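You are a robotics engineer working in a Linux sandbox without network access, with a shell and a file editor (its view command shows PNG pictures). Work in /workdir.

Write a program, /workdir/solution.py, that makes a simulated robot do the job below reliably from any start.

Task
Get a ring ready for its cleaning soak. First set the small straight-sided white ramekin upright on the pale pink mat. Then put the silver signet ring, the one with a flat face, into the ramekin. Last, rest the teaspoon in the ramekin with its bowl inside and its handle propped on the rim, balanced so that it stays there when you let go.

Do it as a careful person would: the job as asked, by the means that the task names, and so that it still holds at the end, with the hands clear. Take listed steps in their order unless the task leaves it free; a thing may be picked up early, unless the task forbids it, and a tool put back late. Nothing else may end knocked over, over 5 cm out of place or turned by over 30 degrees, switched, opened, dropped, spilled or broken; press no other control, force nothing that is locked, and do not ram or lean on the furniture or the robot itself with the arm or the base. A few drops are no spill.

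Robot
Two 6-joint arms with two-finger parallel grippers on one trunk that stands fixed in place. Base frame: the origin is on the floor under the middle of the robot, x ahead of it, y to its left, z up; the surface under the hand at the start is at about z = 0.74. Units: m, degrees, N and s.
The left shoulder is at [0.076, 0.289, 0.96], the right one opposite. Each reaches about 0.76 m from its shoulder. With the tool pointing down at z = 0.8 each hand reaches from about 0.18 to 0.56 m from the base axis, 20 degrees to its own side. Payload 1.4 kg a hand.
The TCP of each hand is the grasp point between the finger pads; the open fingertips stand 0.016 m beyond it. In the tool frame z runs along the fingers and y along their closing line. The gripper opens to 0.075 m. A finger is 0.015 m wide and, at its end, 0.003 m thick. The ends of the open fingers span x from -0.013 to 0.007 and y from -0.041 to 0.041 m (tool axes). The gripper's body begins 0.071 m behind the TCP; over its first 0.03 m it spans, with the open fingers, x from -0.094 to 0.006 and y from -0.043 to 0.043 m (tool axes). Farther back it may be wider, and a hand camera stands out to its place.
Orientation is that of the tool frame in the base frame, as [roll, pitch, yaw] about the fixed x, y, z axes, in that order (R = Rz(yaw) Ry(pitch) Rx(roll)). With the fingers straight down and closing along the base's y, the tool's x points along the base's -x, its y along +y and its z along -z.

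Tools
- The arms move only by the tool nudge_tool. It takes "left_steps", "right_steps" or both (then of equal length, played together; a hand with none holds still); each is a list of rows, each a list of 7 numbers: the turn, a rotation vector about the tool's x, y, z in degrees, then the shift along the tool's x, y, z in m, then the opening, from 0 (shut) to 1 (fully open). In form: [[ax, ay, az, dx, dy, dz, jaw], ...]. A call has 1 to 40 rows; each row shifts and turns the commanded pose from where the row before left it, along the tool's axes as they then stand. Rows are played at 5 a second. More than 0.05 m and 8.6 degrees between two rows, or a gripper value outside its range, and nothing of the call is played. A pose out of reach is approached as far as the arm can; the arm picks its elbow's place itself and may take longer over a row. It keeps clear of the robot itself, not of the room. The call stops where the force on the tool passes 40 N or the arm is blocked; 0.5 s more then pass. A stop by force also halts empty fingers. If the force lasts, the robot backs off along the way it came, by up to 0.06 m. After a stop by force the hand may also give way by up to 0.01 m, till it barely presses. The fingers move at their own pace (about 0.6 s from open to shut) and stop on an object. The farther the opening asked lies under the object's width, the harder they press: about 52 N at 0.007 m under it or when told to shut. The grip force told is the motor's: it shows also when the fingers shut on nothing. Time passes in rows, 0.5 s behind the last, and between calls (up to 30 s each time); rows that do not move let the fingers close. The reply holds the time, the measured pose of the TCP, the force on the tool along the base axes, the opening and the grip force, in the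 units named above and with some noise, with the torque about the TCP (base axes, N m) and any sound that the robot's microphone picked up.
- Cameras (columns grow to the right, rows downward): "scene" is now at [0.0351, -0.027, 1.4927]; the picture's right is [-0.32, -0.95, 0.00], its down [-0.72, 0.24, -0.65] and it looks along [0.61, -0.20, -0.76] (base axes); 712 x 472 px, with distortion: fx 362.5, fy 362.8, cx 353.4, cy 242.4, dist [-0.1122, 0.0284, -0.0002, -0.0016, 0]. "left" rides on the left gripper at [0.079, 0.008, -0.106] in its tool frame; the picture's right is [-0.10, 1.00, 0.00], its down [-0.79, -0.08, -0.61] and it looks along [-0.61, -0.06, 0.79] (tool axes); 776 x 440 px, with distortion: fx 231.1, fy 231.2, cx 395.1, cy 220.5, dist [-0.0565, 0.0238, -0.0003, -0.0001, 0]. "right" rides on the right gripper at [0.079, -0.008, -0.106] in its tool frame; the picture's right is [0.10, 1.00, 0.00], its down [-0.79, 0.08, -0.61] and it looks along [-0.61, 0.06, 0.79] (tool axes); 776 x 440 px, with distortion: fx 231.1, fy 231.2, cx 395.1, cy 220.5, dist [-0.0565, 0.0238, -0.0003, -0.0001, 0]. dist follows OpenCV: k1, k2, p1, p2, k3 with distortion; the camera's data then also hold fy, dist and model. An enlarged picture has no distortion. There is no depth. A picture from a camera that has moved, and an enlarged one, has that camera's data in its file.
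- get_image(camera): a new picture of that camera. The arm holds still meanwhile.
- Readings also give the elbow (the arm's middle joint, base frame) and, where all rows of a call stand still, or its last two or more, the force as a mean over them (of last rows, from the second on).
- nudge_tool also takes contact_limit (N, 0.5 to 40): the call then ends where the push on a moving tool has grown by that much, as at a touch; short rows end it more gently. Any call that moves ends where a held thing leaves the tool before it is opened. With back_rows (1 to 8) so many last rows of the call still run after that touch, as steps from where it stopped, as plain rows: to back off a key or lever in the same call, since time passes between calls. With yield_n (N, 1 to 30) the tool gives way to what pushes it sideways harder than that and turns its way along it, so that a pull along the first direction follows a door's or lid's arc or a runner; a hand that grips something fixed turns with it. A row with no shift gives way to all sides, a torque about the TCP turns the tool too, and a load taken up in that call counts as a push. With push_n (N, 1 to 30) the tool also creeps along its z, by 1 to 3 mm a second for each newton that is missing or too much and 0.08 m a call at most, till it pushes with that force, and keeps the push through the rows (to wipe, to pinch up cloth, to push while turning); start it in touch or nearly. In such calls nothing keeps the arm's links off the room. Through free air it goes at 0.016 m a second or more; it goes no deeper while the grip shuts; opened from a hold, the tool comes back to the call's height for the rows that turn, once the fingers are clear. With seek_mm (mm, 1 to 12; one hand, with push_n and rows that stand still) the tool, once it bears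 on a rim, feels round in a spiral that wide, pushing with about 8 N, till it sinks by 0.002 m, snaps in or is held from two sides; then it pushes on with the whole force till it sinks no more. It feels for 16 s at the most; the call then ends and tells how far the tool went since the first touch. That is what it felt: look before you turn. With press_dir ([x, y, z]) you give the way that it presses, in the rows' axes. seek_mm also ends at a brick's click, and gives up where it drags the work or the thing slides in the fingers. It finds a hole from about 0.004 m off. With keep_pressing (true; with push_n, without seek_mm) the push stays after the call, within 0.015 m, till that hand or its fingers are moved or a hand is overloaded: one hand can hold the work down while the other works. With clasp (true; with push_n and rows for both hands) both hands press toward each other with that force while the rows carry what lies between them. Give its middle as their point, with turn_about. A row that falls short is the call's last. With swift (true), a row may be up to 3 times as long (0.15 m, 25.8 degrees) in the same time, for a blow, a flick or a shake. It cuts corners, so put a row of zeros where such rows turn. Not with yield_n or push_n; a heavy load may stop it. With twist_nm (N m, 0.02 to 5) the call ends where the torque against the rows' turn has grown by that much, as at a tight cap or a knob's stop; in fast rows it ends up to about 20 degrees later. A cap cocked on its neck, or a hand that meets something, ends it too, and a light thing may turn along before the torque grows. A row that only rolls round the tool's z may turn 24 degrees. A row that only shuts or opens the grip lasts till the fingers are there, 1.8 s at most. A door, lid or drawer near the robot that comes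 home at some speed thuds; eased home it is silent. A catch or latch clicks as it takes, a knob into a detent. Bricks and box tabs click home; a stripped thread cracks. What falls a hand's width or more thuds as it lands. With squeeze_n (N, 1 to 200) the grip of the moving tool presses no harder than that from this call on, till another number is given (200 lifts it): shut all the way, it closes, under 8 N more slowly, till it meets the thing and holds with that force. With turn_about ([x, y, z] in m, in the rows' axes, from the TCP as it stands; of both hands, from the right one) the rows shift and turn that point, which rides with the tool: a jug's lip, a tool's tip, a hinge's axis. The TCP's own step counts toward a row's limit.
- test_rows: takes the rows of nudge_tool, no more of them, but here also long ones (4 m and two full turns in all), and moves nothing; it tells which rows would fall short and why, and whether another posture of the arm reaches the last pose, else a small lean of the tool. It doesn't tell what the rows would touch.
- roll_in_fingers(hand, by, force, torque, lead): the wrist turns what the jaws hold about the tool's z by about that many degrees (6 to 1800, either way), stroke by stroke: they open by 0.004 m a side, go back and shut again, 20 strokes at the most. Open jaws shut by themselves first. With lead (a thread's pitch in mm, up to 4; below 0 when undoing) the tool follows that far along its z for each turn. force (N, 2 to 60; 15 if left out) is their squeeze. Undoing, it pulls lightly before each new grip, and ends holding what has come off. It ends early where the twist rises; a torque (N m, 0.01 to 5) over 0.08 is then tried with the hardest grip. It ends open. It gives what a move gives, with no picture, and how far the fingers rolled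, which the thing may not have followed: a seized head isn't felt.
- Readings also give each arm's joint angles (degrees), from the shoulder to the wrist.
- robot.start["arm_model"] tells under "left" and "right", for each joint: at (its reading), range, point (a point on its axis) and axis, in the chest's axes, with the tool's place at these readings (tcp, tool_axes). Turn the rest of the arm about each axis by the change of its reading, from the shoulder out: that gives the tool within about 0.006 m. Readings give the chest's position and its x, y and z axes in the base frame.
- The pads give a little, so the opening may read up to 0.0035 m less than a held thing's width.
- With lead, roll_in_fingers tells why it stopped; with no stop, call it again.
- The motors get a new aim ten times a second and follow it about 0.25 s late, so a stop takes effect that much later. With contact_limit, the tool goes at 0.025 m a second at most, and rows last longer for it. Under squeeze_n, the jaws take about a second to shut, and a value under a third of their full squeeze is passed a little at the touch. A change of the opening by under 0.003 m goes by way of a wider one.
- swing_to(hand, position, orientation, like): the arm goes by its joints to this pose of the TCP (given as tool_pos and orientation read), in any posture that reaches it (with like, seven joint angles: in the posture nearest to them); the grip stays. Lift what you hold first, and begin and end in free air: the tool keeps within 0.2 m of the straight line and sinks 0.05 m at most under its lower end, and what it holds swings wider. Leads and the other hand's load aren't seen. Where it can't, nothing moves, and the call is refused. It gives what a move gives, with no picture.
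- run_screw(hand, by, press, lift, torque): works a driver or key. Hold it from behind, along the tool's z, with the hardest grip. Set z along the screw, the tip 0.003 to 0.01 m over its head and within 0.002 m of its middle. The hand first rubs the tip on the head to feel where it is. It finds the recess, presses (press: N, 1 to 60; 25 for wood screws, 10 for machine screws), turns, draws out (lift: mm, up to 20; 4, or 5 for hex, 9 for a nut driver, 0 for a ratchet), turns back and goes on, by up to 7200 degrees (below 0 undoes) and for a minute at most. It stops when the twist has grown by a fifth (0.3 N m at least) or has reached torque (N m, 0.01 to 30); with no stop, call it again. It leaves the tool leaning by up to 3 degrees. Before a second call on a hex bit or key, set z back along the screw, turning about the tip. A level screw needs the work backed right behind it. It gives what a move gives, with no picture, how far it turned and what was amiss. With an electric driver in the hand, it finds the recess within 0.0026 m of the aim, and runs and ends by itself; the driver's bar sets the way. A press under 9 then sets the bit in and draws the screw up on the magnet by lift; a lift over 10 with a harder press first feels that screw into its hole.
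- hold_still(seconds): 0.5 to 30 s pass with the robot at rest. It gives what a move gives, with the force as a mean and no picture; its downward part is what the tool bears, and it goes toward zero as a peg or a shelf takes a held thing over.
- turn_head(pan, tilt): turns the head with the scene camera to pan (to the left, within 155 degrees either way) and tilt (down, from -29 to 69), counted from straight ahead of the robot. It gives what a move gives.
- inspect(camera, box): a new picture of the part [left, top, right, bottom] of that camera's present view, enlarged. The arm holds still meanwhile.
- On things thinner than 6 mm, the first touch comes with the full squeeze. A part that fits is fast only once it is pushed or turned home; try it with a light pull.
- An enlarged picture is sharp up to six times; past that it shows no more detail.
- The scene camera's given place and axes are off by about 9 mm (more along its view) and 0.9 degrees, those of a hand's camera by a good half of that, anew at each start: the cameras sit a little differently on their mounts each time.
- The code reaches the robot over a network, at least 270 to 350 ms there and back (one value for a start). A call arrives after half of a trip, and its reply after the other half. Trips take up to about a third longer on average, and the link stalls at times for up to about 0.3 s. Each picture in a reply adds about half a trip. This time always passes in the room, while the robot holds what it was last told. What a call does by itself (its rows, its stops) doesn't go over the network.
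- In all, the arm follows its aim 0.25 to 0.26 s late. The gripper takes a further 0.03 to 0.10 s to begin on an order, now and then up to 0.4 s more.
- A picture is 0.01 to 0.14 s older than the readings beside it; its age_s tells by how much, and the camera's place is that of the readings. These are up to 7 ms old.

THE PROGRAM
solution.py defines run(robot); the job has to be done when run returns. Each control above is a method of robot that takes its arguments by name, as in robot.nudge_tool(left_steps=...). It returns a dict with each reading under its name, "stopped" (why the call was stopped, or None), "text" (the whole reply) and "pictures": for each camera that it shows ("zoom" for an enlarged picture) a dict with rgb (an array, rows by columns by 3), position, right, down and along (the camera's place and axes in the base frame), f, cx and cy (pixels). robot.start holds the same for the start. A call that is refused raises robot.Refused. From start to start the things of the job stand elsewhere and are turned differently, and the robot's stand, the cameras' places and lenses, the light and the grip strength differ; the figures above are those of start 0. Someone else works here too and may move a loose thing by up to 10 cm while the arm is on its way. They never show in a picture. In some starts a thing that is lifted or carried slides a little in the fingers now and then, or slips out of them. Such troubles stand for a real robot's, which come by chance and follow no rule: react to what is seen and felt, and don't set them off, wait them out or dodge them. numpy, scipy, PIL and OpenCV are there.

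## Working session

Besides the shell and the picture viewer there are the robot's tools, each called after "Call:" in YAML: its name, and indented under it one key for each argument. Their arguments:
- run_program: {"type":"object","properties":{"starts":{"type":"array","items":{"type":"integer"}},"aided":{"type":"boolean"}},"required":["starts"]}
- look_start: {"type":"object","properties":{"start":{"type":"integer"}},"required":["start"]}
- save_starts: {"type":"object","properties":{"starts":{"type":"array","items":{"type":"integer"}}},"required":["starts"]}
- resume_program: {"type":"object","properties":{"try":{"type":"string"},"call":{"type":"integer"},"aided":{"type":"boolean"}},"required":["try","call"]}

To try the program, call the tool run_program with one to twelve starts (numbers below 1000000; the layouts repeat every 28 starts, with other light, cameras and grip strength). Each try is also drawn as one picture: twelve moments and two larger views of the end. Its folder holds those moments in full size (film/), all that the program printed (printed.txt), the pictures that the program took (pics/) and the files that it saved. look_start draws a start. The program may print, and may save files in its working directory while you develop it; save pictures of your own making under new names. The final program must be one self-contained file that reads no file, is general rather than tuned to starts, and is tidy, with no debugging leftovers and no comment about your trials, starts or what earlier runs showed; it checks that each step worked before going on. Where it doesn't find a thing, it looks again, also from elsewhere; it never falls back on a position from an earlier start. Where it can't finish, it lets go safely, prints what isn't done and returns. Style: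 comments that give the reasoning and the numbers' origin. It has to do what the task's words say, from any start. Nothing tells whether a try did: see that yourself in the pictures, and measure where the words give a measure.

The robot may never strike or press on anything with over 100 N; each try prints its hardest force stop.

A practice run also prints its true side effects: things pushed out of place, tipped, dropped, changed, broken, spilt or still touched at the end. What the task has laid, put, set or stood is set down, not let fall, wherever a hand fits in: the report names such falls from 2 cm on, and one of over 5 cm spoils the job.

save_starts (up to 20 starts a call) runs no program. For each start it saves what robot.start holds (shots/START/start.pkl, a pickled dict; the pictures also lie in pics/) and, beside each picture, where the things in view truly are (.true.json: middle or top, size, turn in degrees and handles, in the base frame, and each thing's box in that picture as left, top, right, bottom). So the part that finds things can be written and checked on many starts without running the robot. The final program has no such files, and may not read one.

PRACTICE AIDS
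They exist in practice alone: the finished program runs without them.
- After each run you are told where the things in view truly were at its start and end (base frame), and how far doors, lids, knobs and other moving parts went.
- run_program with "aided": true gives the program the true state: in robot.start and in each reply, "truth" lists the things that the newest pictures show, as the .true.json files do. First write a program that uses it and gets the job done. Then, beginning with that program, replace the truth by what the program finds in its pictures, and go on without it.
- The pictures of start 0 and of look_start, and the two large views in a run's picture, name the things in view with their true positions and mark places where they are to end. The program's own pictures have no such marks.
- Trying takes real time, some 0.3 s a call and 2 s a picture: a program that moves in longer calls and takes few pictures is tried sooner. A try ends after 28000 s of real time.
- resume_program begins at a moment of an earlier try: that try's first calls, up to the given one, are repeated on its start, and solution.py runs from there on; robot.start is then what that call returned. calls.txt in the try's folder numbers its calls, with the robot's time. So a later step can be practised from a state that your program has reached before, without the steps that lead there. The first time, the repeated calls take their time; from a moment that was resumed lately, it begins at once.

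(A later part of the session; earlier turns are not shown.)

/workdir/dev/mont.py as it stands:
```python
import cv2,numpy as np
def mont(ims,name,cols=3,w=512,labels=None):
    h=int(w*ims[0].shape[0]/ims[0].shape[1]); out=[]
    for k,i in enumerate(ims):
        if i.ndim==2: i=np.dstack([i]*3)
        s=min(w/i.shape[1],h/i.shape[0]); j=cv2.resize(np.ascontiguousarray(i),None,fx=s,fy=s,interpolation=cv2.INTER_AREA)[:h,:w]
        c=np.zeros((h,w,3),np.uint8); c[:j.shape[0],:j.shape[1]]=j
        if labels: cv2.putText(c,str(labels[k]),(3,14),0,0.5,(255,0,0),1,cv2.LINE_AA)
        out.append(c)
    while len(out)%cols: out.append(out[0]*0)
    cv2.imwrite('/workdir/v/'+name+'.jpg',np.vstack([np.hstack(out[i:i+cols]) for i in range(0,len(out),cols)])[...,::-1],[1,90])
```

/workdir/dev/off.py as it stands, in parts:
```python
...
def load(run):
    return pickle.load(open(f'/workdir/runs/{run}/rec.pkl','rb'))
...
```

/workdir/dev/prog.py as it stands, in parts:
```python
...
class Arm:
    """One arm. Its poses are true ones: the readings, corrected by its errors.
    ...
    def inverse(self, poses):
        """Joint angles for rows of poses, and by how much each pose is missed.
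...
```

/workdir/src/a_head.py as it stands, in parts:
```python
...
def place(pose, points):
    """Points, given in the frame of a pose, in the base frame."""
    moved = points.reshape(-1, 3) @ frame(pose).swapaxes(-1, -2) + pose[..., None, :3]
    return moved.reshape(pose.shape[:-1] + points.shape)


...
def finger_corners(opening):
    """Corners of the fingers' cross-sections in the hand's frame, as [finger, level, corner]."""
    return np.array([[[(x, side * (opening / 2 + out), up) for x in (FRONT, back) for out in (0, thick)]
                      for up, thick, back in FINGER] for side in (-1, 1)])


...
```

```bash
cd /workdir; cat src/e_job.py
```

```text
# ---------------------------------------------------------------- the things

def holds_with_costs(holds, tilt):
    """Hand poses in a thing's frame, with a seventh column that favours this tilt and no lean."""
    return np.c_[holds, np.abs(holds[:, 4] - tilt) / 15 + np.abs(holds[:, 5]) / 12]


def on_the_surface(holds):
    """Lift holds so that the lowest corner of the slanted fingertips just meets the surface."""
    holds[:, 2] = -place(holds * [0, 0, 0, 1, 1, 1], finger_corners(0.005)[:, 0])[..., 2].min((1, 2))
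    return holds


# The ramekin is as wide as the open jaws, so its wall is pinched, 21 mm deep. At 20 degrees
# of tilt the slanting finger is even about the vertical, and fits a round cup best.
RIM_HOLDS = compose(grid(0, 0, 0, range(0, 360, 15), 0, 0)[:, None],
                    grid(0, [-0.033, 0.033], 0.014, 0, [12, 20, 28], 0)).reshape(-1, 6)
# A tilted fingertip is low at its front corner only, and would ride over the ring's thin
# band elsewhere. So the hand stands forward by 1 mm for each 6 degrees of tilt.
RING_HOLDS = on_the_surface(np.concatenate(
    [compose(grid(0, 0, 0, range(0, 360, 15), 0, 0), np.array([tilt / 6000, 0, 0, 0, tilt, 0]))
     for tilt in range(-35, 30, 5)]))
# To be fetched, the spoon is taken where its handle arches highest, from either end and with
# as much slant as the reach needs. To be propped, it is taken far enough back for the fingers
# to stay outside the rim, and with its bowl toward the camera.
NECK_HOLDS = on_the_surface(grid(0.050, 0, 0, [0, 180], range(-20, 41, 5), range(-30, 31, 6)))
HANDLE_HOLDS = on_the_surface(grid(0.064, 0, 0, 0, [-5, 0, 5, 10, 15], 0))

# holds: for the step itself; fetch_holds: for bringing it within the other arm's reach
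# opening: of the jaws on the way down; widths: what they may read on it; squeeze: N
# top: its height where it is gripped; lift: how high it is carried over the mats
Thing = namedtuple('Thing', 'name shape holds fetch_holds opening widths squeeze top lift')
RAMEKIN = Thing('ramekin', RAMEKIN_SHAPE, holds_with_costs(RIM_HOLDS, 20), holds_with_costs(RIM_HOLDS, 20),
                0.030, (0.003, 0.015), 50, RIM, 0.020)
RING = Thing('ring', RING_SHAPE, holds_with_costs(RING_HOLDS[RING_HOLDS[:, 4] > -1], 5), holds_with_costs(RING_HOLDS, 5),
             0.042, (0.018, 0.032), 25, 0.008, 0.018)
SPOON = Thing('spoon', SPOON_SHAPE, holds_with_costs(HANDLE_HOLDS, 0), holds_with_costs(NECK_HOLDS, 10),
              0.026, (0.002, 0.012), 40, 0.012, 0.018)

# The propped spoon in the ramekin's frame. Its bowl's tip is on the floor at the wall, as
# far from the handle's side as it can be, which keeps its weight inside the rim.
PROPPED = np.array([-0.005, 0, FLOOR + 0.004, 0, 19, 0])
# A spoon that has tipped over the rim, with its handle's end on the mat.
TIPPED = np.array([0.000, 0, 0.044, 0, -22, 0])

IMPOSSIBLE = 100                    # a cost
# The soft arm sags by up to 10 mm on its way. Over the ramekin, that leaves 10 mm above the rim
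# and keeps any fall into it under 5 cm; it leaves 20 mm above the 40 mm high bead boxes.
RAMEKIN_LIFT, CLUTTER_LIFT = 0.046, 0.070
TRAVEL_HEIGHT, PARK_HEIGHT = 0.92, 0.955
# Ways to survey: the bearings at which the left and right arm are parked, and the head's
# pan beside the mats. The right arm stays turned inward, away from the tall stands beside it.
VIEWPOINTS = [(60, 20, 0), (100, 40, 15), (10, 20, -15)]


class Planner:
    """Chooses the arm, the hold and the exact goal for moving one thing."""

    def __init__(self, job, thing, pose, ramekin):
        self.arms, self.bench, self.failed, self.thing, self.pose = job.arms, job.bench, job.failed, thing, pose
        self.ramekin = None if thing is RAMEKIN else ramekin
        self.any_room, self.high_room = self.bench.clearances(outline_of(thing.shape, pose), ramekin)

    def room(self, points, high_only=False):
        """How far points are from clutter and from the ramekin."""
        room = (self.high_room if high_only else self.any_room)(points)
        return room if self.ramekin is None else np.minimum(room, apart(points, self.ramekin) - RIM_OUTSIDE).clip(0)

    def effort(self, arm, hands, bend=22):
        """The cost of hand poses: strain on the arm, and nearness to clutter.

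        An elbow bent by 22 degrees leaves 10 mm of reach for corrections, one bent by 40 leaves 30.
        """
        shape, hands = hands.shape[:-1], hands.reshape(-1, 6)
        angles, miss = arm.inverse(hands)
        leeway = np.minimum(angles - arm.limits[:, 0], arm.limits[:, 1] - angles).min(1)
        corners = finger_corners(self.thing.opening)
        tips, body = place(hands, corners[:, 0].reshape(-1, 3)), place(hands, np.r_[corners[:, 1:].reshape(-1, 3), CAMERA_BOX])
        height = body[..., 2] - TABLE
        # The plate under the robot's shoulders reaches to x = 0.17 at a height of 0.87 to 0.89.
        barred = ((miss > 0.001) | (leeway < 4) | (angles[:, 2] < bend) | (height[:, 8:] < 0.004).any(1)
                  | ((body[..., 0] < 0.18) & (body[..., 2] < 0.91)).any(1))
        cost = IMPOSSIBLE * barred + np.maximum(45 - angles[:, 2], 0) / 12 + (angles[:, 5] / 100) ** 2
        cost += 4 * np.maximum(1 - self.room(tips) / 0.008, 0).max(1) * (hands[:, 2] < MAT + 0.01)
        cost += (np.where(height < 0.048, 8, 0.5) * np.maximum(1 - self.room(body, True) / 0.012, 0)).max(1)
        return cost.reshape(shape)

    def crowding(self, poses):
        """The cost of laying the thing at these poses: it wants 25 mm of bare mat all round."""
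        outlines = outline_of(self.thing.shape, poses)[..., 0, :]
        return (3 * np.maximum(1 - self.room(outlines).min(-1) / 0.025, 0)
                + 6 * (self.bench.off_mats(outlines).max(-1) > 0))

    def route(self, holds, goals, goal_costs):
        """The cheapest (arm, hold, goal), or None."""
        best, least = None, IMPOSSIBLE
        for arm in self.arms:
            hands = compose(self.pose, holds[:, :6])
            costs = holds[:, 6] + self.effort(arm, hands)
            for failed in self.failed:          # what has not worked is tried another way
                costs += (apart(hands, failed) < 0.01) & (np.abs(wrap(hands - failed)[:, 3:]).max(1) < 8)
            good = np.argsort(costs)[:min(30, (costs < IMPOSSIBLE).sum())]
            if len(good):
                total = costs[good, None] + goal_costs + self.effort(arm, compose(goals, holds[good, None, :6]), 40)
                i, j = np.unravel_index(total.argmin(), total.shape)
                if total[i, j] < least:
                    best, least = (arm, holds[good[i], :6], goals[j]), total[i, j]
        return best

    def lay_aside(self, destination):
        """A route to a bare spot from which the arm nearer the destination can do the step."""
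        finisher = min(self.arms, key=lambda arm: apart(arm.shoulder, destination))
        spots = square(destination, 0.4, 0.02, MAT).reshape(-1, 3)
        spots = spots[(self.bench.off_mats(spots) < -0.02) & (self.room(spots) > 0.015)
                      & (apart(spots, finisher.shoulder) < 0.52) & (apart(spots, destination) > 0.1)]
        poses = (np.c_[spots, 0 * spots][:, None] + grid(0, 0, 0, range(0, 360, 20), 0, 0)).reshape(-1, 6)
        fetcher = min(self.arms, key=lambda arm: apart(arm.shoulder, self.pose))
        costs = self.crowding(poses) + 10 * np.maximum(apart(poses, fetcher.shoulder) - 0.5, 0)
        keep = np.argsort(costs)[:1500]
        hold = self.thing.holds[self.thing.holds[:, 6].argmin(), :6]
        poses, costs = poses[keep], costs[keep] + self.effort(finisher, compose(poses[keep], hold))
        keep = np.argsort(costs)[:120]
        return self.route(self.thing.fetch_holds, poses[keep], costs[keep]) if len(keep) else None

    def carry_path(self, arm, hold, goal):
        """Hand poses on the way to the goal: low, so that a slip does no harm, and bent round high clutter."""
        start, end = arm.pose, arm.unwind(compose(goal, hold))
        share = np.linspace(0, 1, 5 + int(apart(start, end) / 0.02))[:, None]
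        bends = np.array([0, 0.04, 0.08, 0.12])
        paths = start + share * (end - start) + np.sin(np.pi * share) * grid(-bends, 0, 0, 0, 0, 0)[:, None]
        load = np.r_[outline_of(self.thing.shape, invert(hold))[:, 0], finger_corners(0.02)[:, :3].reshape(-1, 3)]
        near = maximum_filter(self.high_room(place(paths, load)).min(-1) < 0.015, (1, 3))
        barred = self.effort(arm, raised(paths, 0.03)) >= IMPOSSIBLE
        best = (near.sum(1) + 10 * barred.sum(1) + 20 * bends).argmin()
        hands, lift = paths[best], np.where(near[best], CLUTTER_LIFT, self.thing.lift)
        if self.ramekin is not None:
            close = apart(place(hands, load), self.ramekin).min(-1) < RIM_OUTSIDE + 0.03
            lift = np.maximum(lift, maximum_filter(close, 3) * RAMEKIN_LIFT)
        hands[:, 2] += lift
        return hands


# ---------------------------------------------------------------- the job

class Job:
    def __init__(self, robot):
        self.robot = robot
        self.arms = [Arm(robot, side) for side in ('left', 'right')]
        self.parked = {}                # the bearing at which each resting arm stands
        self.viewpoint, self.pan, self.head = 0, 0.0, None
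        self.last_seen, self.mistaken, self.failed = {}, [], []
        self.bench, self.ring_inside = None, False
        self.undone = ['the ramekin is not on the pink mat', 'the ring is not in the ramekin',
                       'the spoon is not propped in the ramekin']

    # ---- looking

    def park(self, arm):
        """Fold an arm up beside its shoulder, out of the head camera's sight of the mats."""
        angle = VIEWPOINTS[self.viewpoint][self.arms.index(arm)]
        if self.parked.get(arm.side) == angle:
            return
        if arm.pose[2] < TRAVEL_HEIGHT - 0.01:
            arm.move(self.over(arm, arm.pose), step=0.03)
        arm.jaw = 0.02
        arm.swing(compose(np.r_[arm.shoulder[:2], PARK_HEIGHT, angle, 0, 0], np.r_[0.125, np.zeros(5)]))
        arm.regain()
        self.parked[arm.side] = angle

    @staticmethod
    def over(arm, hand):
        """A pose at travel height on the way between the park and a pose at the bench."""
        inward = min(0.3, max(0, 1 - 0.36 / apart(hand, arm.shoulder)))
        return np.r_[hand[:2] + inward * (arm.shoulder - hand[:3])[:2], TRAVEL_HEIGHT, hand[3], hand[4:] / 2]

    def survey(self):
        for arm in self.arms:
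            self.park(arm)
        for side_glance in (0, 0, 35, -35):
            head = self.pan + VIEWPOINTS[self.viewpoint][2] + side_glance
            if head != self.head:
                self.robot.turn_head(pan=float(head), tilt=62)      # takes in the bench from x = 0.1 on
                self.head = head
            bench = Bench(self.robot)
            if bench.trusted:
                break
            self.pan = float(np.clip(bearing(bench.mats[:, :2].mean(0)), -60, 60))
        else:
            raise Setback('the mats are not to be seen')
        self.bench = bench
        for arm in self.arms:
            if not arm.located:
                arm.locate(View(self.robot.start['pictures'][arm.side]), arm.zero, bench.landmarks)

    def search(self, thing, view, spot):
        """The best fit of a thing that lies flat near the spot, as (lead over clutter's score, pose)."""
        chart, fits = Chart(view, spot, 0.26, MAT + thing.shape.level), []
        for pose, score in chart.anywhere(thing.shape, lambda points: self.bench.off_mats(points) < 0.35):
            doubts = sum(name == thing.name and apart(pose, other) < 0.02 for name, other in self.mistaken)
            fits.append((score - thing.shape.clutter - 0.04 * doubts, pose))
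        lead, pose = max(fits, key=itemgetter(0), default=(0, None))
        if lead > 0:
            pose[2] = self.bench.level(pose)
            pose = chart.near(thing.shape, pose, 0.0045)[0]
        return lead, pose

    def look_down(self, spot):
        """A picture from the nearer hand, held high enough to clear everything on the mats."""
        arm = min(self.arms, key=lambda arm: apart(arm.shoulder, spot))
        outward = np.r_[arm.shoulder[:2], 0.88, np.clip(bearing(spot[:3] - arm.shoulder), -50, 50), 0, 0]
        distance = np.clip(apart(spot, arm.shoulder) + 0.05, 0.25, 0.44)
        try:
            self.reach(arm, compose(outward, np.r_[distance, np.zeros(5)]), FULL_OPENING)
            return arm.look(self.bench.landmarks)
        finally:
            self.park(arm)

    def find(self, thing):
        """Search the head camera's close-ups, from where the thing last was, and then with the hands'.

        Failing that, the next survey is from elsewhere.
        """
        first, best = self.last_seen.get(thing.name, self.bench.mats[0]), (0, None)
        for spot in self.bench.spots(first):
            if best[0] < 0.08:          # a narrow lead counts only if no other place has a better one
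                best = max(best, self.search(thing, self.bench.close_up(spot, 3), spot), key=itemgetter(0))
        for spot in [first, *self.bench.mats]:
            if best[0] <= 0:
                best = self.search(thing, self.look_down(spot), spot)
        if best[0] <= 0:
            self.viewpoint = (self.viewpoint + 1) % len(VIEWPOINTS)
            raise Setback(f'the {thing.name} is not to be seen')
        self.last_seen[thing.name] = best[1]
        return best[1]

    @staticmethod
    def ring_in(view, ramekin):
        chart = Chart(view, ramekin, 0.08, ramekin[2] + FLOOR)
        pose, score = chart.near(RING_SHAPE, raised(ramekin, FLOOR), 0.0195, ramekin)
        return score > RING_SHAPE.clutter and apart(pose, ramekin) < FLOOR_RADIUS - 0.008

    @staticmethod
    def spoon_at(view, ramekin):
        """The pose of a spoon that leans on the ramekin, inward or outward, or None."""
        chart, fits = Chart(view, ramekin, 0.2, ramekin[2] + RIM), []
        headings = ramekin + grid(0, 0, 0, range(0, 360, 3), 0, 0)[:, None]
        for usual, slides in ((PROPPED, np.arange(-0.002, 0.015, 0.002)), (TIPPED, np.arange(-0.006, 0.03, 0.002))):
            poses = compose(headings, usual + grid(slides, np.arange(-0.012, 0.013, 0.002), 0, 0, 0, 0))
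            fits.append(chart.refine(SPOON_SHAPE, poses.reshape(-1, 6), ramekin))
        pose, score = max(fits, key=itemgetter(1))
        return pose if score > SPOON_SHAPE.least else None

    def confirm(self, view, thing, pose, reach):
        """The pose of a thing that should be within reach of this one, by its parts in sight."""
        chart = Chart(view, pose, 0.15, pose[2] + thing.shape.level)
        parts = [part for part in thing.shape.parts if chart.seen[chart.trace(place(pose, part[0]))[0]].mean() > 0.4]
        if parts:
            pose, score = chart.near(thing.shape._replace(parts=parts), pose, reach)
            if score < thing.shape.least:
                raise Setback(f'the {thing.name} is not where it was')
        return pose

    # ---- handling

    def reach(self, arm, hand, opening):
        self.parked.pop(arm.side, None)
        arm.jaw = opening
        arm.swing(self.over(arm, hand))
        arm.move(hand, step=0.025)

    @staticmethod
    def check_grip(arm, thing):
        if not thing.widths[0] < arm.opening < thing.widths[1]:
            raise Setback(f'the {thing.name} is not in the fingers')

    def pick_up(self, arm, thing, pose, hold):
        """Close in on the thing with a look from two heights, and grip it. Returns its pose."""
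        def above(gap):
            return raised(compose(pose, hold), thing.top - hold[2] + gap)

        self.reach(arm, above(0.05), FULL_OPENING)
        try:
            pose = self.confirm(arm.look(self.bench.landmarks), thing, pose, 0.018)
        except Setback:
            self.mistaken.append((thing.name, pose))
            raise
        arm.grip(thing.opening)
        arm.move(above(0.035), above(0.015), step=0.012)
        pose = self.confirm(arm.look(), thing, pose, 0.0045)
        grip = compose(pose, hold)
        if thing is RAMEKIN:
            arm.move(above(0.004), grip, step=0.007)
        else:                           # only some millimetres high, so the fingertips go right down
            arm.touch_down(grip)
        # Of leaning fingers only the lower one is down, and it rises by this much as they close.
        rise, high = (thing.opening - 0.005) / 2 * abs(np.sin(np.radians(grip[5]))), arm.pose[2] - grip[2]
        if high > rise + 0.007:
            raise Setback(f'the fingers came down on something beside the {thing.name}')
        if rise > 0.0015:
            arm.jaw = 0.012
            arm.move(raised(grip, high - rise))
        arm.grip(0, squeeze_n=thing.squeeze)
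        self.check_grip(arm, thing)
        return pose

    def carry(self, arm, planner, hold, goal):
        arm.move(*planner.carry_path(arm, hold, goal))
        self.check_grip(arm, planner.thing)

    def set_down(self, arm, thing, hold, goal):
        arm.look(self.bench.landmarks)
        arm.touch_down(compose(goal, hold))
        arm.grip(thing.opening)

    def put_inside(self, arm, thing, hold, goal, ramekin):
        """Lower the ring or the spoon into the ramekin, as the hand's camera sees it, and let go."""
        view = arm.look(self.bench.landmarks)
        goal = goal + self.confirm(view, RAMEKIN, ramekin, 0.015) - ramekin
        if thing is RING:
            # At the rim the thickening fingers almost fill the ramekin. So it is they that are
            # centred in it, and they open by 3 mm a side only.
            hand = compose(goal, hold)
            hand[:2] += (goal[:3] - place(hand, finger_corners(arm.opening)[:, 2]).mean((0, 1)))[:2]
            arm.move(raised(hand, RIM), raised(hand, 0.018), step=0.007)
            arm.settle(hand)
            arm.nudge([0, 0, hand[2] + 0.001 - arm.pose[2]])
            arm.grip(arm.opening + 0.007)
            return
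        # The bowl goes down 7 mm short of its place, clear of the wall, and moves up to that at the bottom.
        home = compose(goal, self.spoon_hold(arm, view, hold))
        clear = home + np.r_[0.007 * frame(goal * [0, 0, 0, 1, 0, 0])[:, 0], 0, 0, 0]
        arm.move(raised(clear, RIM), raised(clear, 0.010), raised(home, 0.004), raised(home, -0.001), step=0.005)
        arm.grip(thing.opening)

    @staticmethod
    def spoon_hold(arm, view, hold):
        """How the spoon is held now. Between flat pads it can slide and droop, but hardly swerve."""
        slips = grid(np.arange(-0.012, 0.0121, 0.001), [-0.001, 0, 0.001], 0, range(-3, 4), range(-8, 25, 4), 0)
        poses = compose(arm.pose, compose(slips, invert(hold)))
        middle = poses.mean(0)
        scores = Chart(view, middle, 0.08, middle[2] + SPOON_SHAPE.level).score(HELD_SPOON_SHAPE, poses)
        # A droop looks much like a slide, and is the rarer of the two.
        best = (scores - 0.008 * np.abs(slips[:, 4]) - 3 * np.abs(slips[:, 0])).argmax()
        if scores[best] < HELD_SPOON_SHAPE.least:
            raise Setback('the spoon has shifted in the fingers')
        return compose(invert(poses[best]), arm.pose)

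    def withdraw(self, arm, thing):
        """Let go of whatever may still be between the fingers, and rise straight up."""
        if arm.jaw == 0:
            arm.grip(thing.opening)
        hand = arm.pose
        if hand[2] < MAT + 0.07:
            arm.move(raised(hand, 0.01), raised(hand, MAT + 0.075 - hand[2]), step=0.012)

    def transfer(self, thing, pose, goals, ramekin):
        """Take a thing to one of the goals, or else within reach of the arm that can."""
        planner = Planner(self, thing, pose, ramekin)
        direct = goals is not None and planner.route(thing.holds, goals, 0)
        route = direct or planner.lay_aside(ramekin if goals is None else goals[0])
        if not route:
            self.viewpoint = (self.viewpoint + 1) % len(VIEWPOINTS)
            raise Setback(f'no arm can get at the {thing.name}')
        arm, hold, goal = route
        try:
            self.failed.append(compose(pose, hold))
            pose = self.pick_up(arm, thing, pose, hold)
            self.last_seen[thing.name] = goal
            try:
                self.carry(arm, planner, hold, goal)
                if direct and thing is not RAMEKIN:
                    self.put_inside(arm, thing, hold, goal, ramekin)
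                else:
                    self.set_down(arm, thing, hold, goal)
            except Setback:
                if arm.jaw == 0 and arm.opening > thing.widths[0]:      # still held: back where it lay
                    self.carry(arm, planner, hold, pose)
                    self.set_down(arm, thing, hold, pose)
                    self.last_seen[thing.name] = pose
                raise
            self.failed.pop()
        finally:
            self.withdraw(arm, thing)

    # ---- deciding

    def place_for_ramekin(self, pose):
        """The barest place near the middle of the pink mat, a little toward the other mat if free."""
        blue, pink = self.bench.mats
        steps = np.arange(-0.04, 0.041, 0.01)
        places = np.r_[pink[:3], 0, 0, 0] + grid(steps, steps, 0, 0, 0, 0)
        wished = pink + 0.025 * (blue - pink) / apart(blue, pink)
        crowding = Planner(self, RAMEKIN, pose, pose).crowding(places)
        return places[(crowding + 30 * apart(places, wished)).argmin()]

    def next_step(self):
        """Survey the bench and do the first step that is not done. True once all are."""
        self.survey()
        all_ways = grid(0, 0, 0, range(0, 360, 15), 0, 0)
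        ramekin = self.find(RAMEKIN)
        on_mat = beyond_mat(self.bench.mats[1], MAT_SIZES[1], ramekin[:3]) < -RIM_OUTSIDE - 0.03
        leaning = None
        if on_mat or self.ring_inside:
            view = self.bench.close_up(ramekin, 4)
            leaning = self.spoon_at(view, ramekin)
            # The spoon's bowl may hide a ring that has been seen in there.
            self.ring_inside = self.ring_in(view, ramekin) or (self.ring_inside and leaning is not None)
        propped = leaning is not None and leaning[4] > 0
        done = [on_mat, self.ring_inside, propped]
        self.undone = [text for text, ok in zip(['the ramekin is not on the pink mat', 'the ring is not in the ramekin',
                                                 'the spoon is not propped in the ramekin'], done) if not ok]
        if all(done):
            return True
        if leaning is not None:
            self.transfer(SPOON, leaning, None, ramekin)
        elif not on_mat:
            self.transfer(RAMEKIN, ramekin, self.place_for_ramekin(ramekin) + all_ways, ramekin)
        elif not self.ring_inside:
            ring = self.find(RING)
            if apart(ring, ramekin) > RIM_INSIDE:
                self.transfer(RING, ring, raised(ramekin, FLOOR) + all_ways, ramekin)
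            else:
                self.ring_inside = True
        else:
            self.transfer(SPOON, self.find(SPOON), compose(ramekin + all_ways, PROPPED), ramekin)
        return False


def run(robot):
    job = Job(robot)
    for _ in range(20):                 # six rounds do when nothing goes wrong
        try:
            if job.next_step():
                print('Done: the ramekin is on the pink mat, with the ring in it and the spoon propped on its rim.')
                return
        except (Setback, robot.Refused) as trouble:
            print(f'Looking again, as {trouble}.')
    print('Not finished: ' + '; '.join(job.undone) + '.')
```

```bash
cd /workdir; ls runs | tail -40; cat dev/spy.py; cat dev/tail.py; cat dev/plan_test.py; cat dev/lg.sh
```

```text
004_start31
005_start3
005_start31
005_start59
006_start3
007_start4
007_start9
008_start9
009_start9
010_start15
011_start15
012_start15
013_start15
014_start0
014_start26
014_start6
014_start9
015_start6
016_start21
016_start24
016_start3
016_start5
016_start6
016_start9
017_start0
017_start1
017_start10
017_start11
017_start12
017_start2
017_start3
017_start4
017_start5
017_start6
017_start7
017_start8
018_start24
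018_start3
018_start5
018_start6
"""Logs what the program does (out.txt) and keeps its pictures (jpg + rec.pkl); changes nothing."""
import pickle, time, traceback, os, numpy as np, cv2
np.set_printoptions(precision=4, suppress=True, linewidth=200)
def fp(p): 
    return 'None' if p is None else '(%.1f %.1f %.1f | %.0f %.0f %.0f)' % (*(np.array(p[:3]) * 1e3), *p[3:6])
def wrap(G):
    run0 = G['run']
    def run(robot):
        out = open('out.txt', 'w'); S = dict(t=0, n=0, truth={}, calls=0); rec = []; t0 = time.time(); os.makedirs('im', exist_ok=True)
        def log(*a): print('%5.0f c%d' % (S['t'], S['calls']), *a, file=out, flush=True)
        def keep(name, p):
            cv2.imwrite('im/%03d.jpg' % S['n'], p['rgb'][..., ::-1], [1, 97, cv2.IMWRITE_JPEG_SAMPLING_FACTOR, cv2.IMWRITE_JPEG_SAMPLING_FACTOR_444])
            rec.append(dict(n=S['n'], name=name, pic={k: v for k, v in p.items() if k != 'rgb'}, truth=dict(S['truth']))); S['n'] += 1
        def truth(r):
            for t in r.get('truth') or []:
                k = {'bead dish': 'ramekin', 'silver signet ring': 'ring', 'bead spoon': 'spoon'}.get(t['name'])
                if k:
                    v = (tuple(t['centre']), t.get('yaw'), t.get('tilt'))
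                    if S['truth'].get(k) != v: log('      TRUE', k, *v)
                    S['truth'][k] = v
        class R:
            start, Refused = robot.start, robot.Refused
            def __getattr__(s, name):
                def f(**k):
                    S['calls'] += 1; r = getattr(robot, name)(**k); S['t'] = r.get('time', S['t']); S['last'] = r if 'left_tool_pos' in r else S.get('last'); truth(r)
                    for c, p in (r.get('pictures') or {}).items(): log('  pic', S['n'], k.get('camera'), c if c == 'zoom' else ''); keep(k.get('camera', '') + ' ' + c, p)
                    for l in r['text'].split('\n'):
                        if 'sound' in l or 'short' in l or 'stopped' in l: log('  TEXT', l[:200])
                    return r
                return f
        truth(robot.start)
        def hook(cls, name, after, before=None):
            c = G[cls]; raw = c.__dict__[name]; static = isinstance(raw, staticmethod); f = raw.__func__ if static else raw
            def g(*a, **k):
                if before: before(*a, **k)
                try: r = f(*a, **k)
                except G['Setback'] as e:
                    if not getattr(e, 'logged', 0): log('  SETBACK in', name, e); e.logged = 1
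                    raise
                after(r, *a, **k); return r
            setattr(c, name, staticmethod(g) if static else g)
        def moved(r, a, *goals, **k):
            e = a.pose - a.unwind(goals[-1]); log('  move', a.side, fp(a.pose), 'err', fp(e), 'F', S['last'][a.side + '_ft_force'], 'w', a.opening)
        hook('Arm', 'move', moved)
        hook('Arm', 'touch_down', lambda r, a, p: log('  touched', fp(a.pose), 'err', fp(a.pose - a.unwind(p)), 'F', S['last'][a.side + '_ft_force']))
        hook('Arm', 'grip', lambda r, a, w, **k: log('  grip', round(w, 4), '->', a.opening, fp(a.pose)))
        fe = G['fit_edges']
        def fit_edges(*a): r = fe(*a); S['fit'] = int(r[2].sum()); return r
        G['fit_edges'] = fit_edges
        def located(r, a, v, q, m):
            sh, sk = a.correction(q, a.errors)
            m is None or log('  locate', a.side, S['fit'], 'shift', (sh * 1e3).round(1), 'skew', G['turn_vector'](sk).round(1))
            if rec: rec[-1].setdefault('cam', (v.position, v.axes, a.pose, a.opening, m, a.lens + a.lens_error, a.lens_axes))
        hook('Arm', 'locate', located)
        def benched(r, b, *a):
            log('BENCH', S['fit'], fp(b.mats[0]), fp(b.mats[1])); rec[-1]['cam'] = (b.view.position, b.view.axes, b.mats)
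        hook('Bench', '__init__', benched)
        def closed(r, b, *a): rec[-1].setdefault('cam', (r.position, r.axes, b.mats))
        hook('Bench', 'close_up', closed)
        nm = lambda sh: 'ramekin' if sh.level > .02 else 'ring' if sh.round else 'spoon%d' % len(sh.parts)
        def anyw(r, c, sh, *a): S['any'] = 0; log('  anywhere', nm(sh), *['%.2f %s' % (q, fp(p)) for p, q in sorted(r, key=lambda f: -f[1])[:2]])
        hook('Chart', 'anywhere', anyw, lambda *a: S.update(any=1))
        def refined(r, c, sh, *a):
            if not S.get('any'): log('  fit', nm(sh), '%.2f' % r[1], fp(r[0])); rec[-1].setdefault('fits', []).append((nm(sh), r[0].copy(), r[1], G['place'](r[0], np.concatenate([p[:, 0] for p, _ in sh.parts]))))
        def rin(*a): S['depth'] = 1
        def rout(r, *a): S['depth'] = 0; refined(r, *a)
        hook('Chart', 'refine', rout, rin)
        hook('Chart', 'best', lambda r, *a: S.get('depth') or refined(r, *a))
        def held(r, a, v, h):
            log('  HOLD', fp(r)); p = G['compose'](a.pose, G['invert'](r)); rec[-1].setdefault('fits', []).append(('spoon1', p, 0, G['place'](p, G['HELD_SPOON_SHAPE'].parts[0][0][:, 0])))
        hook('Job', 'spoon_hold', held)
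        hook('Arm', 'settle', lambda r, a, p: log('  settled err', fp(a.pose - a.unwind(p))))
        hook('Planner', 'carry_path', lambda r, *a: log('  PATH bend', round((np.linspace(r[0], r[-1], len(r)) - r)[:, 0].max(), 2), 'z', *(r[:, 2] * 1e3 - 744).round().astype(int)))
        hook('Planner', 'route', lambda r, p, *a: log('  ROUTE', p.thing.name, 'None' if r is None else (r[0].side, 'hold', fp(r[1]), 'goal', fp(r[2]))))
        hook('Job', 'transfer', lambda *a: None, lambda j, th, pose, *a: log('TRANSFER', th.name, fp(pose)))
        for n in ('confirm', 'pick_up', 'carry'): hook('Job', n, lambda *a: None)
        def count(j):
            S['rounds'] = S.get('rounds', 0) + 1
            if S['rounds'] > G.get('_ROUNDS', 99): raise RuntimeError('round limit of the trial')
        hook('Job', 'next_step', lambda r, j: log('STEP', r, len(j.undone)), count)
        try: run0(R())
        except Exception: log(traceback.format_exc()); print('CRASH', traceback.format_exc()[-600:])
        log('END real %.0f s' % (time.time() - t0)); pickle.dump(rec, open('rec.pkl', 'wb'))
    return run


# ======== development tail: logging only ========
import sys as _sys
_sys.path.insert(0, '/workdir/dev')
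import spy as _spy
run = _spy.wrap(globals())
_ROUNDS = 10
import sys,time; sys.path.insert(0,'/workdir/dev'); sys.path.insert(0,'/workdir')
from off import *
from spy import fp
class Rb: start=pickle.load(open('/workdir/shots/9/start.pkl','rb'))
job=P.Job(Rb)
run='014_start9'; R=load(run)
def mk(dx,dy,n=20):
    r=dict(R[n]); r['pic']=dict(r['pic']); r['pic']['position']=np.array(r['pic']['position'])+[dx,dy,0]
    return bench(run,r)
all_ways=P.grid(0,0,0,range(0,360,15),0,0)
def wipe(b,ram):
    # take the old spoon out of the maps
    sp=np.array([.3801,-.133,.744,340,0,0])+ram-[.39,-.231,.744,0,0,0]
    own=np.zeros_like(b.low); own[b.index(P.outline_of(P.SPOON_SHAPE,sp))]=True
    m=P.distance_transform_edt(~own)*b.PIXEL<0.012; b.low&=~m; b.high&=~m
def plan(thing,pose,ram):
    pl=P.Planner(job,thing,pose,ram)
    goals={'spoon':P.compose(ram+all_ways,P.PROPPED),'ring':P.raised(ram,P.FLOOR)+all_ways}[thing.name]
    d=pl.route(thing.holds,goals,0); return ('D',d) if d else ('A',pl.lay_aside(goals[0]))
# usage: lg.sh run from-regex count
grep -v "  pic \|anywhere\|fit spoon2 0.[0-2]" /workdir/runs/$1/out.txt | cut -c1-135 | awk "/$2/{f=1} f" | head -$3
```

```bash
cd /workdir; grep -n -i -E "transfer|route|Looking|moved|Done|Not fin" runs/016_start3/out.txt | cut -c1-220 | head -40; echo ------; grep -n -i -E "transfer|route|Looking|moved|Done|Not fin" runs/018_start3/out.txt | cut -c1-220 | head -40
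```

```text
13:    8 c5 TRANSFER ramekin (366.1 50.0 744.0 | 0 0 0)
14:    8 c5   ROUTE ramekin ('right', 'hold', '(23.3 -23.3 14.0 | 45 20 0)', 'goal', '(411.4 -231.0 744.0 | 315 0 0)')
55:   44 c30 TRANSFER ring (406.9 112.3 744.0 | 0 0 0)
56:   44 c30   ROUTE ring ('right', 'hold', '(2.4 2.4 2.1 | 45 20 0)', 'goal', '(411.0 -232.6 752.0 | 330 0 0)')
105:   85 c59 TRANSFER spoon (658.6 88.0 740.0 | 164 0 0)
106:   85 c59   ROUTE spoon None
107:   85 c59   ROUTE spoon ('left', 'hold', '(50.0 0.0 2.1 | 180 20 0)', 'goal', '(424.8 -12.1 744.0 | 100 0 0)')
134:  111 c72 TRANSFER spoon (740.2 114.3 740.0 | 163 0 0)
135:  111 c72   ROUTE spoon None
136:  111 c72   ROUTE spoon ('left', 'hold', '(50.0 0.0 3.4 | 180 35 0)', 'goal', '(425.2 -11.6 744.0 | 100 0 0)')
180:  159 c98 TRANSFER spoon (419.4 -19.0 744.0 | 100 0 0)
181:  159 c98   ROUTE spoon ('right', 'hold', '(64.0 0.0 -0.0 | 0 0 0)', 'goal', '(405.8 -232.6 756.0 | 15 19 0)')
------
13:    8 c5 TRANSFER ramekin (366.9 50.4 744.0 | 0 0 0)
14:    8 c5   ROUTE ramekin ('right', 'hold', '(23.3 -23.3 14.0 | 45 20 0)', 'goal', '(412.0 -230.4 744.0 | 315 0 0)')
59:   43 c29 TRANSFER ring (408.2 114.0 744.0 | 0 0 0)
60:   43 c29   ROUTE ring ('right', 'hold', '(2.4 2.4 2.1 | 45 20 0)', 'goal', '(412.0 -232.3 752.0 | 330 0 0)')
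106:   81 c54 TRANSFER spoon (660.1 88.8 740.0 | 164 0 0)
107:   81 c54   ROUTE spoon None
108:   81 c54   ROUTE spoon ('left', 'hold', '(50.0 0.0 2.5 | 180 25 0)', 'goal', '(427.0 -12.5 744.0 | 100 0 0)')
132:  104 c64 TRANSFER spoon (756.5 69.3 740.0 | 166 0 0)
133:  104 c64   ROUTE spoon None
134:  104 c64   ROUTE spoon ('left', 'hold', '(50.0 0.0 4.8 | 180 40 -12)', 'goal', '(426.5 -12.0 744.0 | 100 0 0)')
158:  130 c77 TRANSFER spoon (755.8 69.8 740.0 | 166 0 0)
159:  130 c77   ROUTE spoon None
160:  130 c77   ROUTE spoon ('left', 'hold', '(50.0 0.0 4.4 | 180 40 -6)', 'goal', '(427.0 -12.2 744.0 | 100 0 0)')
184:  157 c90 TRANSFER spoon (755.8 69.8 740.0 | 166 0 0)
185:  157 c90   ROUTE spoon None
186:  157 c90   ROUTE spoon ('left', 'hold', '(50.0 0.0 5.2 | 180 40 -18)', 'goal', '(426.7 -12.0 744.0 | 100 0 0)')
211:  182 c103 TRANSFER spoon (755.9 70.2 740.0 | 166 0 0)
212:  182 c103   ROUTE spoon None
213:  182 c103   ROUTE spoon ('left', 'hold', '(50.0 0.0 4.4 | 180 40 -6)', 'goal', '(426.7 -11.7 744.0 | 100 0 0)')
238:  208 c116 TRANSFER spoon (755.9 69.9 740.0 | 166 0 0)
239:  208 c116   ROUTE spoon None
240:  208 c116   ROUTE spoon ('left', 'hold', '(50.0 0.0 5.2 | 180 40 -18)', 'goal', '(426.7 -12.0 744.0 | 100 0 0)')
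265:  234 c129 TRANSFER spoon (754.9 69.8 740.0 | 166 0 0)
266:  234 c129   ROUTE spoon None
267:  234 c129   ROUTE spoon ('left', 'hold', '(50.0 0.0 4.4 | 180 40 -6)', 'goal', '(426.7 -12.3 744.0 | 100 0 0)')
292:  260 c142 TRANSFER spoon (755.3 69.5 740.0 | 166 0 0)
293:  260 c142   ROUTE spoon None
294:  260 c142   ROUTE spoon ('left', 'hold', '(50.0 0.0 5.2 | 180 40 -18)', 'goal', '(427.2 -12.3 744.0 | 100 0 0)')
```

```bash
cd /workdir; cat dev/off.py | head -40; cat tools_truth.py; cat > /tmp/reach.py <<'E'
import sys; sys.path.insert(0,'/workdir/dev')
import pickle, numpy as np, prog as P
class Rb: start=pickle.load(open('/workdir/shots/3/start.pkl','rb'))
arm=P.Arm(Rb,'left')
print(arm.limits, arm.shoulder)
for hd,tl,ln in [(0,t,0) for t in (0,10,20,30,35,40,45,50,60)]+[(90,0,l) for l in (-20,-30,-40,-50,-60,20,30)]+[(60,t,-30) for t in (10,20,30)]+[(45,30,-30),(45,35,-35),(30,35,-24)]:
    r=np.arange(0.45,0.78,0.002)
    poses=np.c_[arm.shoulder[0]+r,arm.shoulder[1]+0*r,0.744+0*r,hd+0*r,tl+0*r,ln+0*r]
    a,m=arm.inverse(poses)
    ok=(m<1e-3)
    corners=P.finger_corners(0.026)
    body=P.place(poses[0],np.r_[corners[:,2:].reshape(-1,3),P.CAMERA_BOX])
    print(hd,tl,ln,'max',[round(r[ok&(a[:,2]>b)].max(),3) if (ok&(a[:,2]>b)).any() else None for b in (40,22,8)],'low',round(body[:,2].min()-.744,3))
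E
python3 /tmp/reach.py
```

```text
import sys, pickle, numpy as np, cv2
sys.path.insert(0,'/workdir/dev')
import prog as P
from mont import mont
np.set_printoptions(precision=4, suppress=True, linewidth=200)
def load(run):
    return pickle.load(open(f'/workdir/runs/{run}/rec.pkl','rb'))
def view(run, r):
    p=dict(r['pic']); p['rgb']=cv2.imread(f'/workdir/runs/{run}/im/%03d.jpg'%r['n'])[...,::-1]
    v=P.View(p)
    c=r.get('cam')
    if c is not None:
        v.position,v.axes=c[0],c[1]
        if len(c)>3:
            for finger in v.project(P.finger_corners(c[3]), c[5], c[6]):
                for piece in np.concatenate([finger[:-1], finger[1:]], 1):
                    cv2.fillConvexPoly(v.clear, cv2.convexHull(np.rint(piece).astype(np.int32)), 0)
    return v
def crop(v, centre, half, pts=(), size=500):
    c=v.project(np.array(centre[:3])); s=size/(2*half)
    M=np.array([[s,0,size/2-s*c[0]],[0,s,size/2-s*c[1]]])
    im=cv2.warpAffine(v.rgb,M,(size,size),flags=cv2.INTER_CUBIC).clip(0,255).astype(np.uint8).copy()
    for k,q in enumerate(pts):
        for u in v.project(q.reshape(-1,3)):
            u=M@np.r_[u,1]
            if np.isfinite(u).all() and abs(u).max()<5000: cv2.circle(im,(int(u[0]*8),int(u[1]*8)),8,[(255,0,0),(0,255,0),(0,80,255),(255,255,0)][k%4],-1,cv2.LINE_AA,3)
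    return im
class FakeRobot:
    def __init__(s,run,r):
        s.p=dict(r['pic']); s.p['rgb']=cv2.imread(f'/workdir/runs/{run}/im/%03d.jpg'%r['n'])[...,::-1]
    def get_image(s,camera): return {'pictures':{'scene':s.p}}
def bench(run,r): return P.Bench(FakeRobot(run,r))
def topview(b,pts=()):
    im=b.view.resample(b.view.rgb,b.points,0); im[b.high]=im[b.high]*0.6+[100,0,0]; im[b.low]=im[b.low]*0.6+[0,0,100]
    im=im.astype(np.uint8)
    for k,q in enumerate(pts): im[b.index(q.reshape(-1,3))]=[(0,255,0),(255,255,0),(255,0,255)][k%3]
    return im[230:620,80:650][::-1,::-1]
import json,glob,pickle
def things(s):
    d={}
    for c in ['scene','left','right']:
        for t in json.load(open(f'shots/{s}/pics/000_{c}.true.json'))['things']:
            d.setdefault((t['name'],tuple(t['centre'])),t)
    return list(d.values())
if __name__=='__main__':
  for s in range(28):
    st=pickle.load(open(f'shots/{s}/start.pkl','rb'))
    print('==',s,st['left_tool_pos'],st['right_tool_pos'],st['head pan, tilt'],st['chest position'])
    T=things(s)
    for n in ['bead dish','pink bead mat','silver signet ring','bead spoon']:
        for t in T:
            if t['name']==n: print('   ',n,t['centre'],t['size'],t['yaw'],t['tilt'],t.get('handles',''))
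[[-148.  173.]
 [ -88.  118.]
 [   2.  175.]
 [ -88.   88.]
 [   2.  178.]
 [-118.  118.]] [0.05998  0.299824 0.9192  ]
0 0 0 max [np.float64(0.476), np.float64(0.488), np.float64(0.49)] low 0.027
0 10 0 max [np.float64(0.52), np.float64(0.532), np.float64(0.536)] low 0.026
0 20 0 max [np.float64(0.566), np.float64(0.578), np.float64(0.58)] low 0.023
0 30 0 max [np.float64(0.61), np.float64(0.622), np.float64(0.626)] low 0.02
0 35 0 max [np.float64(0.632), np.float64(0.644), np.float64(0.646)] low 0.019
0 40 0 max [np.float64(0.652), np.float64(0.664), np.float64(0.668)] low 0.009
0 45 0 max [np.float64(0.672), np.float64(0.684), np.float64(0.686)] low -0.004
0 50 0 max [np.float64(0.69), np.float64(0.702), np.float64(0.704)] low -0.016
0 60 0 max [np.float64(0.718), np.float64(0.732), np.float64(0.734)] low -0.041
90 0 -20 max [np.float64(0.606), np.float64(0.62), np.float64(0.622)] low 0.018
90 0 -30 max [np.float64(0.648), np.float64(0.66), np.float64(0.664)] low 0.013
90 0 -40 max [np.float64(0.684), np.float64(0.696), np.float64(0.7)] low 0.008
90 0 -50 max [np.float64(0.714), np.float64(0.726), np.float64(0.728)] low 0.002
90 0 -60 max [np.float64(0.734), np.float64(0.746), np.float64(0.75)] low -0.004
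90 0 20 max [None, None, None] low 0.018
90 0 30 max [None, None, None] low 0.013
60 10 -30 max [np.float64(0.632), np.float64(0.644), np.float64(0.646)] low 0.012
60 20 -30 max [np.float64(0.654), np.float64(0.668), np.float64(0.67)] low 0.01
60 30 -30 max [np.float64(0.674), np.float64(0.686), np.float64(0.688)] low 0.008
45 30 -30 max [np.float64(0.67), np.float64(0.684), np.float64(0.686)] low 0.008
45 35 -35 max [np.float64(0.694), np.float64(0.706), np.float64(0.71)] low 0.001
30 35 -24 max [np.float64(0.664), np.float64(0.676), np.float64(0.68)] low 0.008
```

```bash
cd /workdir; cat > /tmp/lay.py <<'E'
import json,glob,numpy as np
for s in range(28):
    f=glob.glob(f'/workdir/shots/{s}/pics/*scene*.true.json')[0]
    T=json.load(open(f)); T=T if isinstance(T,list) else T.get('things',T)
    d={t['name']:t for t in T}
    out=[]
    for n in ('bead spoon','silver signet ring','bead dish'):
        if n not in d: out.append('-'); continue
        c=np.array(d[n]['centre'][:2]); sh=np.array([[.076,.289],[.076,-.289]]); k=np.linalg.norm(c-sh,axis=1).argmin(); o=c-sh[k]
        b=np.degrees(np.arctan2(o[1],o[0]))
        out.append('(%.2f %.2f) r=%.3f'%(*c,np.linalg.norm(o))+(' rel %4.0f'%((d[n]['yaw']-b+180)%360-180) if 'spoon' in n else ''))
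    print(s,*out,sep='   ')
E
python3 /tmp/lay.py; grep -h "TRUE" runs/01[0-8]*/out.txt | wc -l
```

```text
0   (0.67 0.10) r=0.623 rel  176   (0.43 0.15) r=0.378   (0.47 -0.05) r=0.458
1   (0.57 0.17) r=0.507 rel    4   (0.44 0.20) r=0.377   (0.38 0.10) r=0.362
2   (0.65 0.12) r=0.594 rel -106   (0.44 0.04) r=0.437   (0.43 -0.03) r=0.437
3   (0.59 0.11) r=0.547 rel    5   (0.39 0.12) r=0.353   (0.34 0.05) r=0.356
4   (0.60 0.12) r=0.555 rel  -72   (0.46 0.08) r=0.436   (0.42 -0.01) r=0.448
5   (0.66 0.08) r=0.619 rel  -61   (0.42 0.10) r=0.393   (0.46 -0.04) r=0.460
6   (0.34 0.56) r=0.383 rel  177   (0.22 0.34) r=0.155   (0.22 0.20) r=0.168
7   (0.63 0.08) r=0.588 rel  -39   (0.44 0.05) r=0.434   (0.41 -0.02) r=0.424
8   (0.56 0.16) r=0.496 rel -103   (0.38 0.07) r=0.369   (0.34 0.13) r=0.309
9   (0.59 0.10) r=0.547 rel -179   (0.38 0.10) r=0.357   (0.42 -0.02) r=0.441
10   (0.62 0.18) r=0.550 rel  -41   (0.42 0.14) r=0.375   (0.41 0.03) r=0.425
11   (0.61 0.09) r=0.573 rel   31   (0.44 0.09) r=0.414   (0.34 0.05) r=0.356
12   (0.60 0.12) r=0.548 rel -125   (0.40 0.13) r=0.363   (0.39 0.00) r=0.424
13   (0.60 0.18) r=0.538 rel -128   (0.43 0.12) r=0.389   (0.45 0.03) r=0.450
14   (0.57 0.18) r=0.512 rel  136   (0.38 0.10) r=0.357   (0.45 0.13) r=0.408
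15   (0.57 0.11) r=0.522 rel  159   (0.40 0.13) r=0.359   (0.43 -0.01) r=0.451
16   (0.63 0.13) r=0.578 rel -139   (0.38 0.14) r=0.335   (0.33 0.04) r=0.359
17   (0.66 0.10) r=0.617 rel -153   (0.37 0.08) r=0.365   (0.41 -0.03) r=0.422
18   (0.63 0.14) r=0.571 rel   13   (0.42 0.09) r=0.397   (0.38 0.02) r=0.407
19   (0.59 0.14) r=0.533 rel -114   (0.41 0.14) r=0.362   (0.35 -0.01) r=0.392
20   (0.61 0.22) r=0.541 rel  142   (0.40 0.12) r=0.367   (0.39 0.03) r=0.410
21   (0.62 0.14) r=0.563 rel  111   (0.48 0.04) r=0.471   (0.39 0.04) r=0.400
22   (0.54 0.15) r=0.488 rel  117   (0.32 0.16) r=0.271   (0.40 0.01) r=0.426
23   (0.58 0.22) r=0.510 rel  -75   (0.50 -0.03) r=0.502   (0.43 -0.08) r=0.413
24   (0.58 0.23) r=0.504 rel  168   (0.38 0.16) r=0.328   (0.42 0.05) r=0.417
25   (0.58 0.21) r=0.508 rel  -92   (0.37 0.19) r=0.309   (0.39 0.06) r=0.388
26   (0.66 0.16) r=0.596 rel   43   (0.45 0.12) r=0.408   (0.34 0.06) r=0.351
27   (0.56 0.15) r=0.503 rel  172   (0.41 0.12) r=0.377   (0.32 0.03) r=0.354
414
```

```bash
cd /workdir; python3 - <<'E'
import cv2,numpy as np
ims=[cv2.imread(f'shots/{s}/pics/000_scene.png') for s in (0,3,5,2)]
cv2.imwrite('v/a.jpg',np.vstack([np.hstack(ims[:2]),np.hstack(ims[2:])]))
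E
for r in runs/01[0-8]*; do [ -f $r/out.txt ] && { echo $r; grep -h -B1 -A0 "TRUE" $r/out.txt | grep -c TRUE; }; done | paste - - | head -40; ls runs/018_start3; cat runs/018_start3/printed.txt | head -60
```

```text
runs/010_start15	0
runs/011_start15	37
runs/012_start15	23
runs/014_start0	23
runs/014_start26	29
runs/014_start6	3
runs/014_start9	22
runs/016_start21	28
runs/016_start24	23
runs/016_start3	28
runs/016_start5	17
runs/016_start6	24
runs/016_start9	24
runs/017_start0	3
runs/017_start1	3
runs/017_start10	3
runs/017_start11	3
runs/017_start12	3
runs/017_start2	3
runs/017_start3	3
runs/017_start4	3
runs/017_start5	3
runs/017_start6	3
runs/017_start7	3
runs/017_start8	3
runs/018_start24	28
runs/018_start3	18
runs/018_start5	25
runs/018_start6	26
calls.txt
film
film.png
im
out.txt
pics
printed.txt
rec.pkl
solution.py
Looking again, as the spoon is not where it was.
Looking again, as the left arm stopped (out of reach).
Looking again, as the left arm stopped (out of reach).
Looking again, as the left arm stopped (out of reach).
Looking again, as the left arm stopped (out of reach).
Looking again, as the left arm stopped (out of reach).
Looking again, as the left arm stopped (out of reach).
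Looking again, as the left arm stopped (out of reach).
CRASH Traceback (most recent call last):
  File "/workdir/dev/spy.py", line 81, in run
    try: run0(R())
         ~~~~^^^^^
  File "solution.py", line 1127, in run
    if job.next_step():
       ~~~~~~~~~~~~~^^
  File "/workdir/dev/spy.py", line 35, in g
    if before: before(*a, **k)
               ~~~~~~^^^^^^^^^
  File "/workdir/dev/spy.py", line 79, in count
    if S['rounds'] > G.get('_ROUNDS', 99): raise RuntimeError('round limit of the trial')
                                           ^^^^^^^^^^^^^^^^^^^^^^^^^^^^^^^^^^^^^^^^^^^^^^
RuntimeError: round limit of the trial
```

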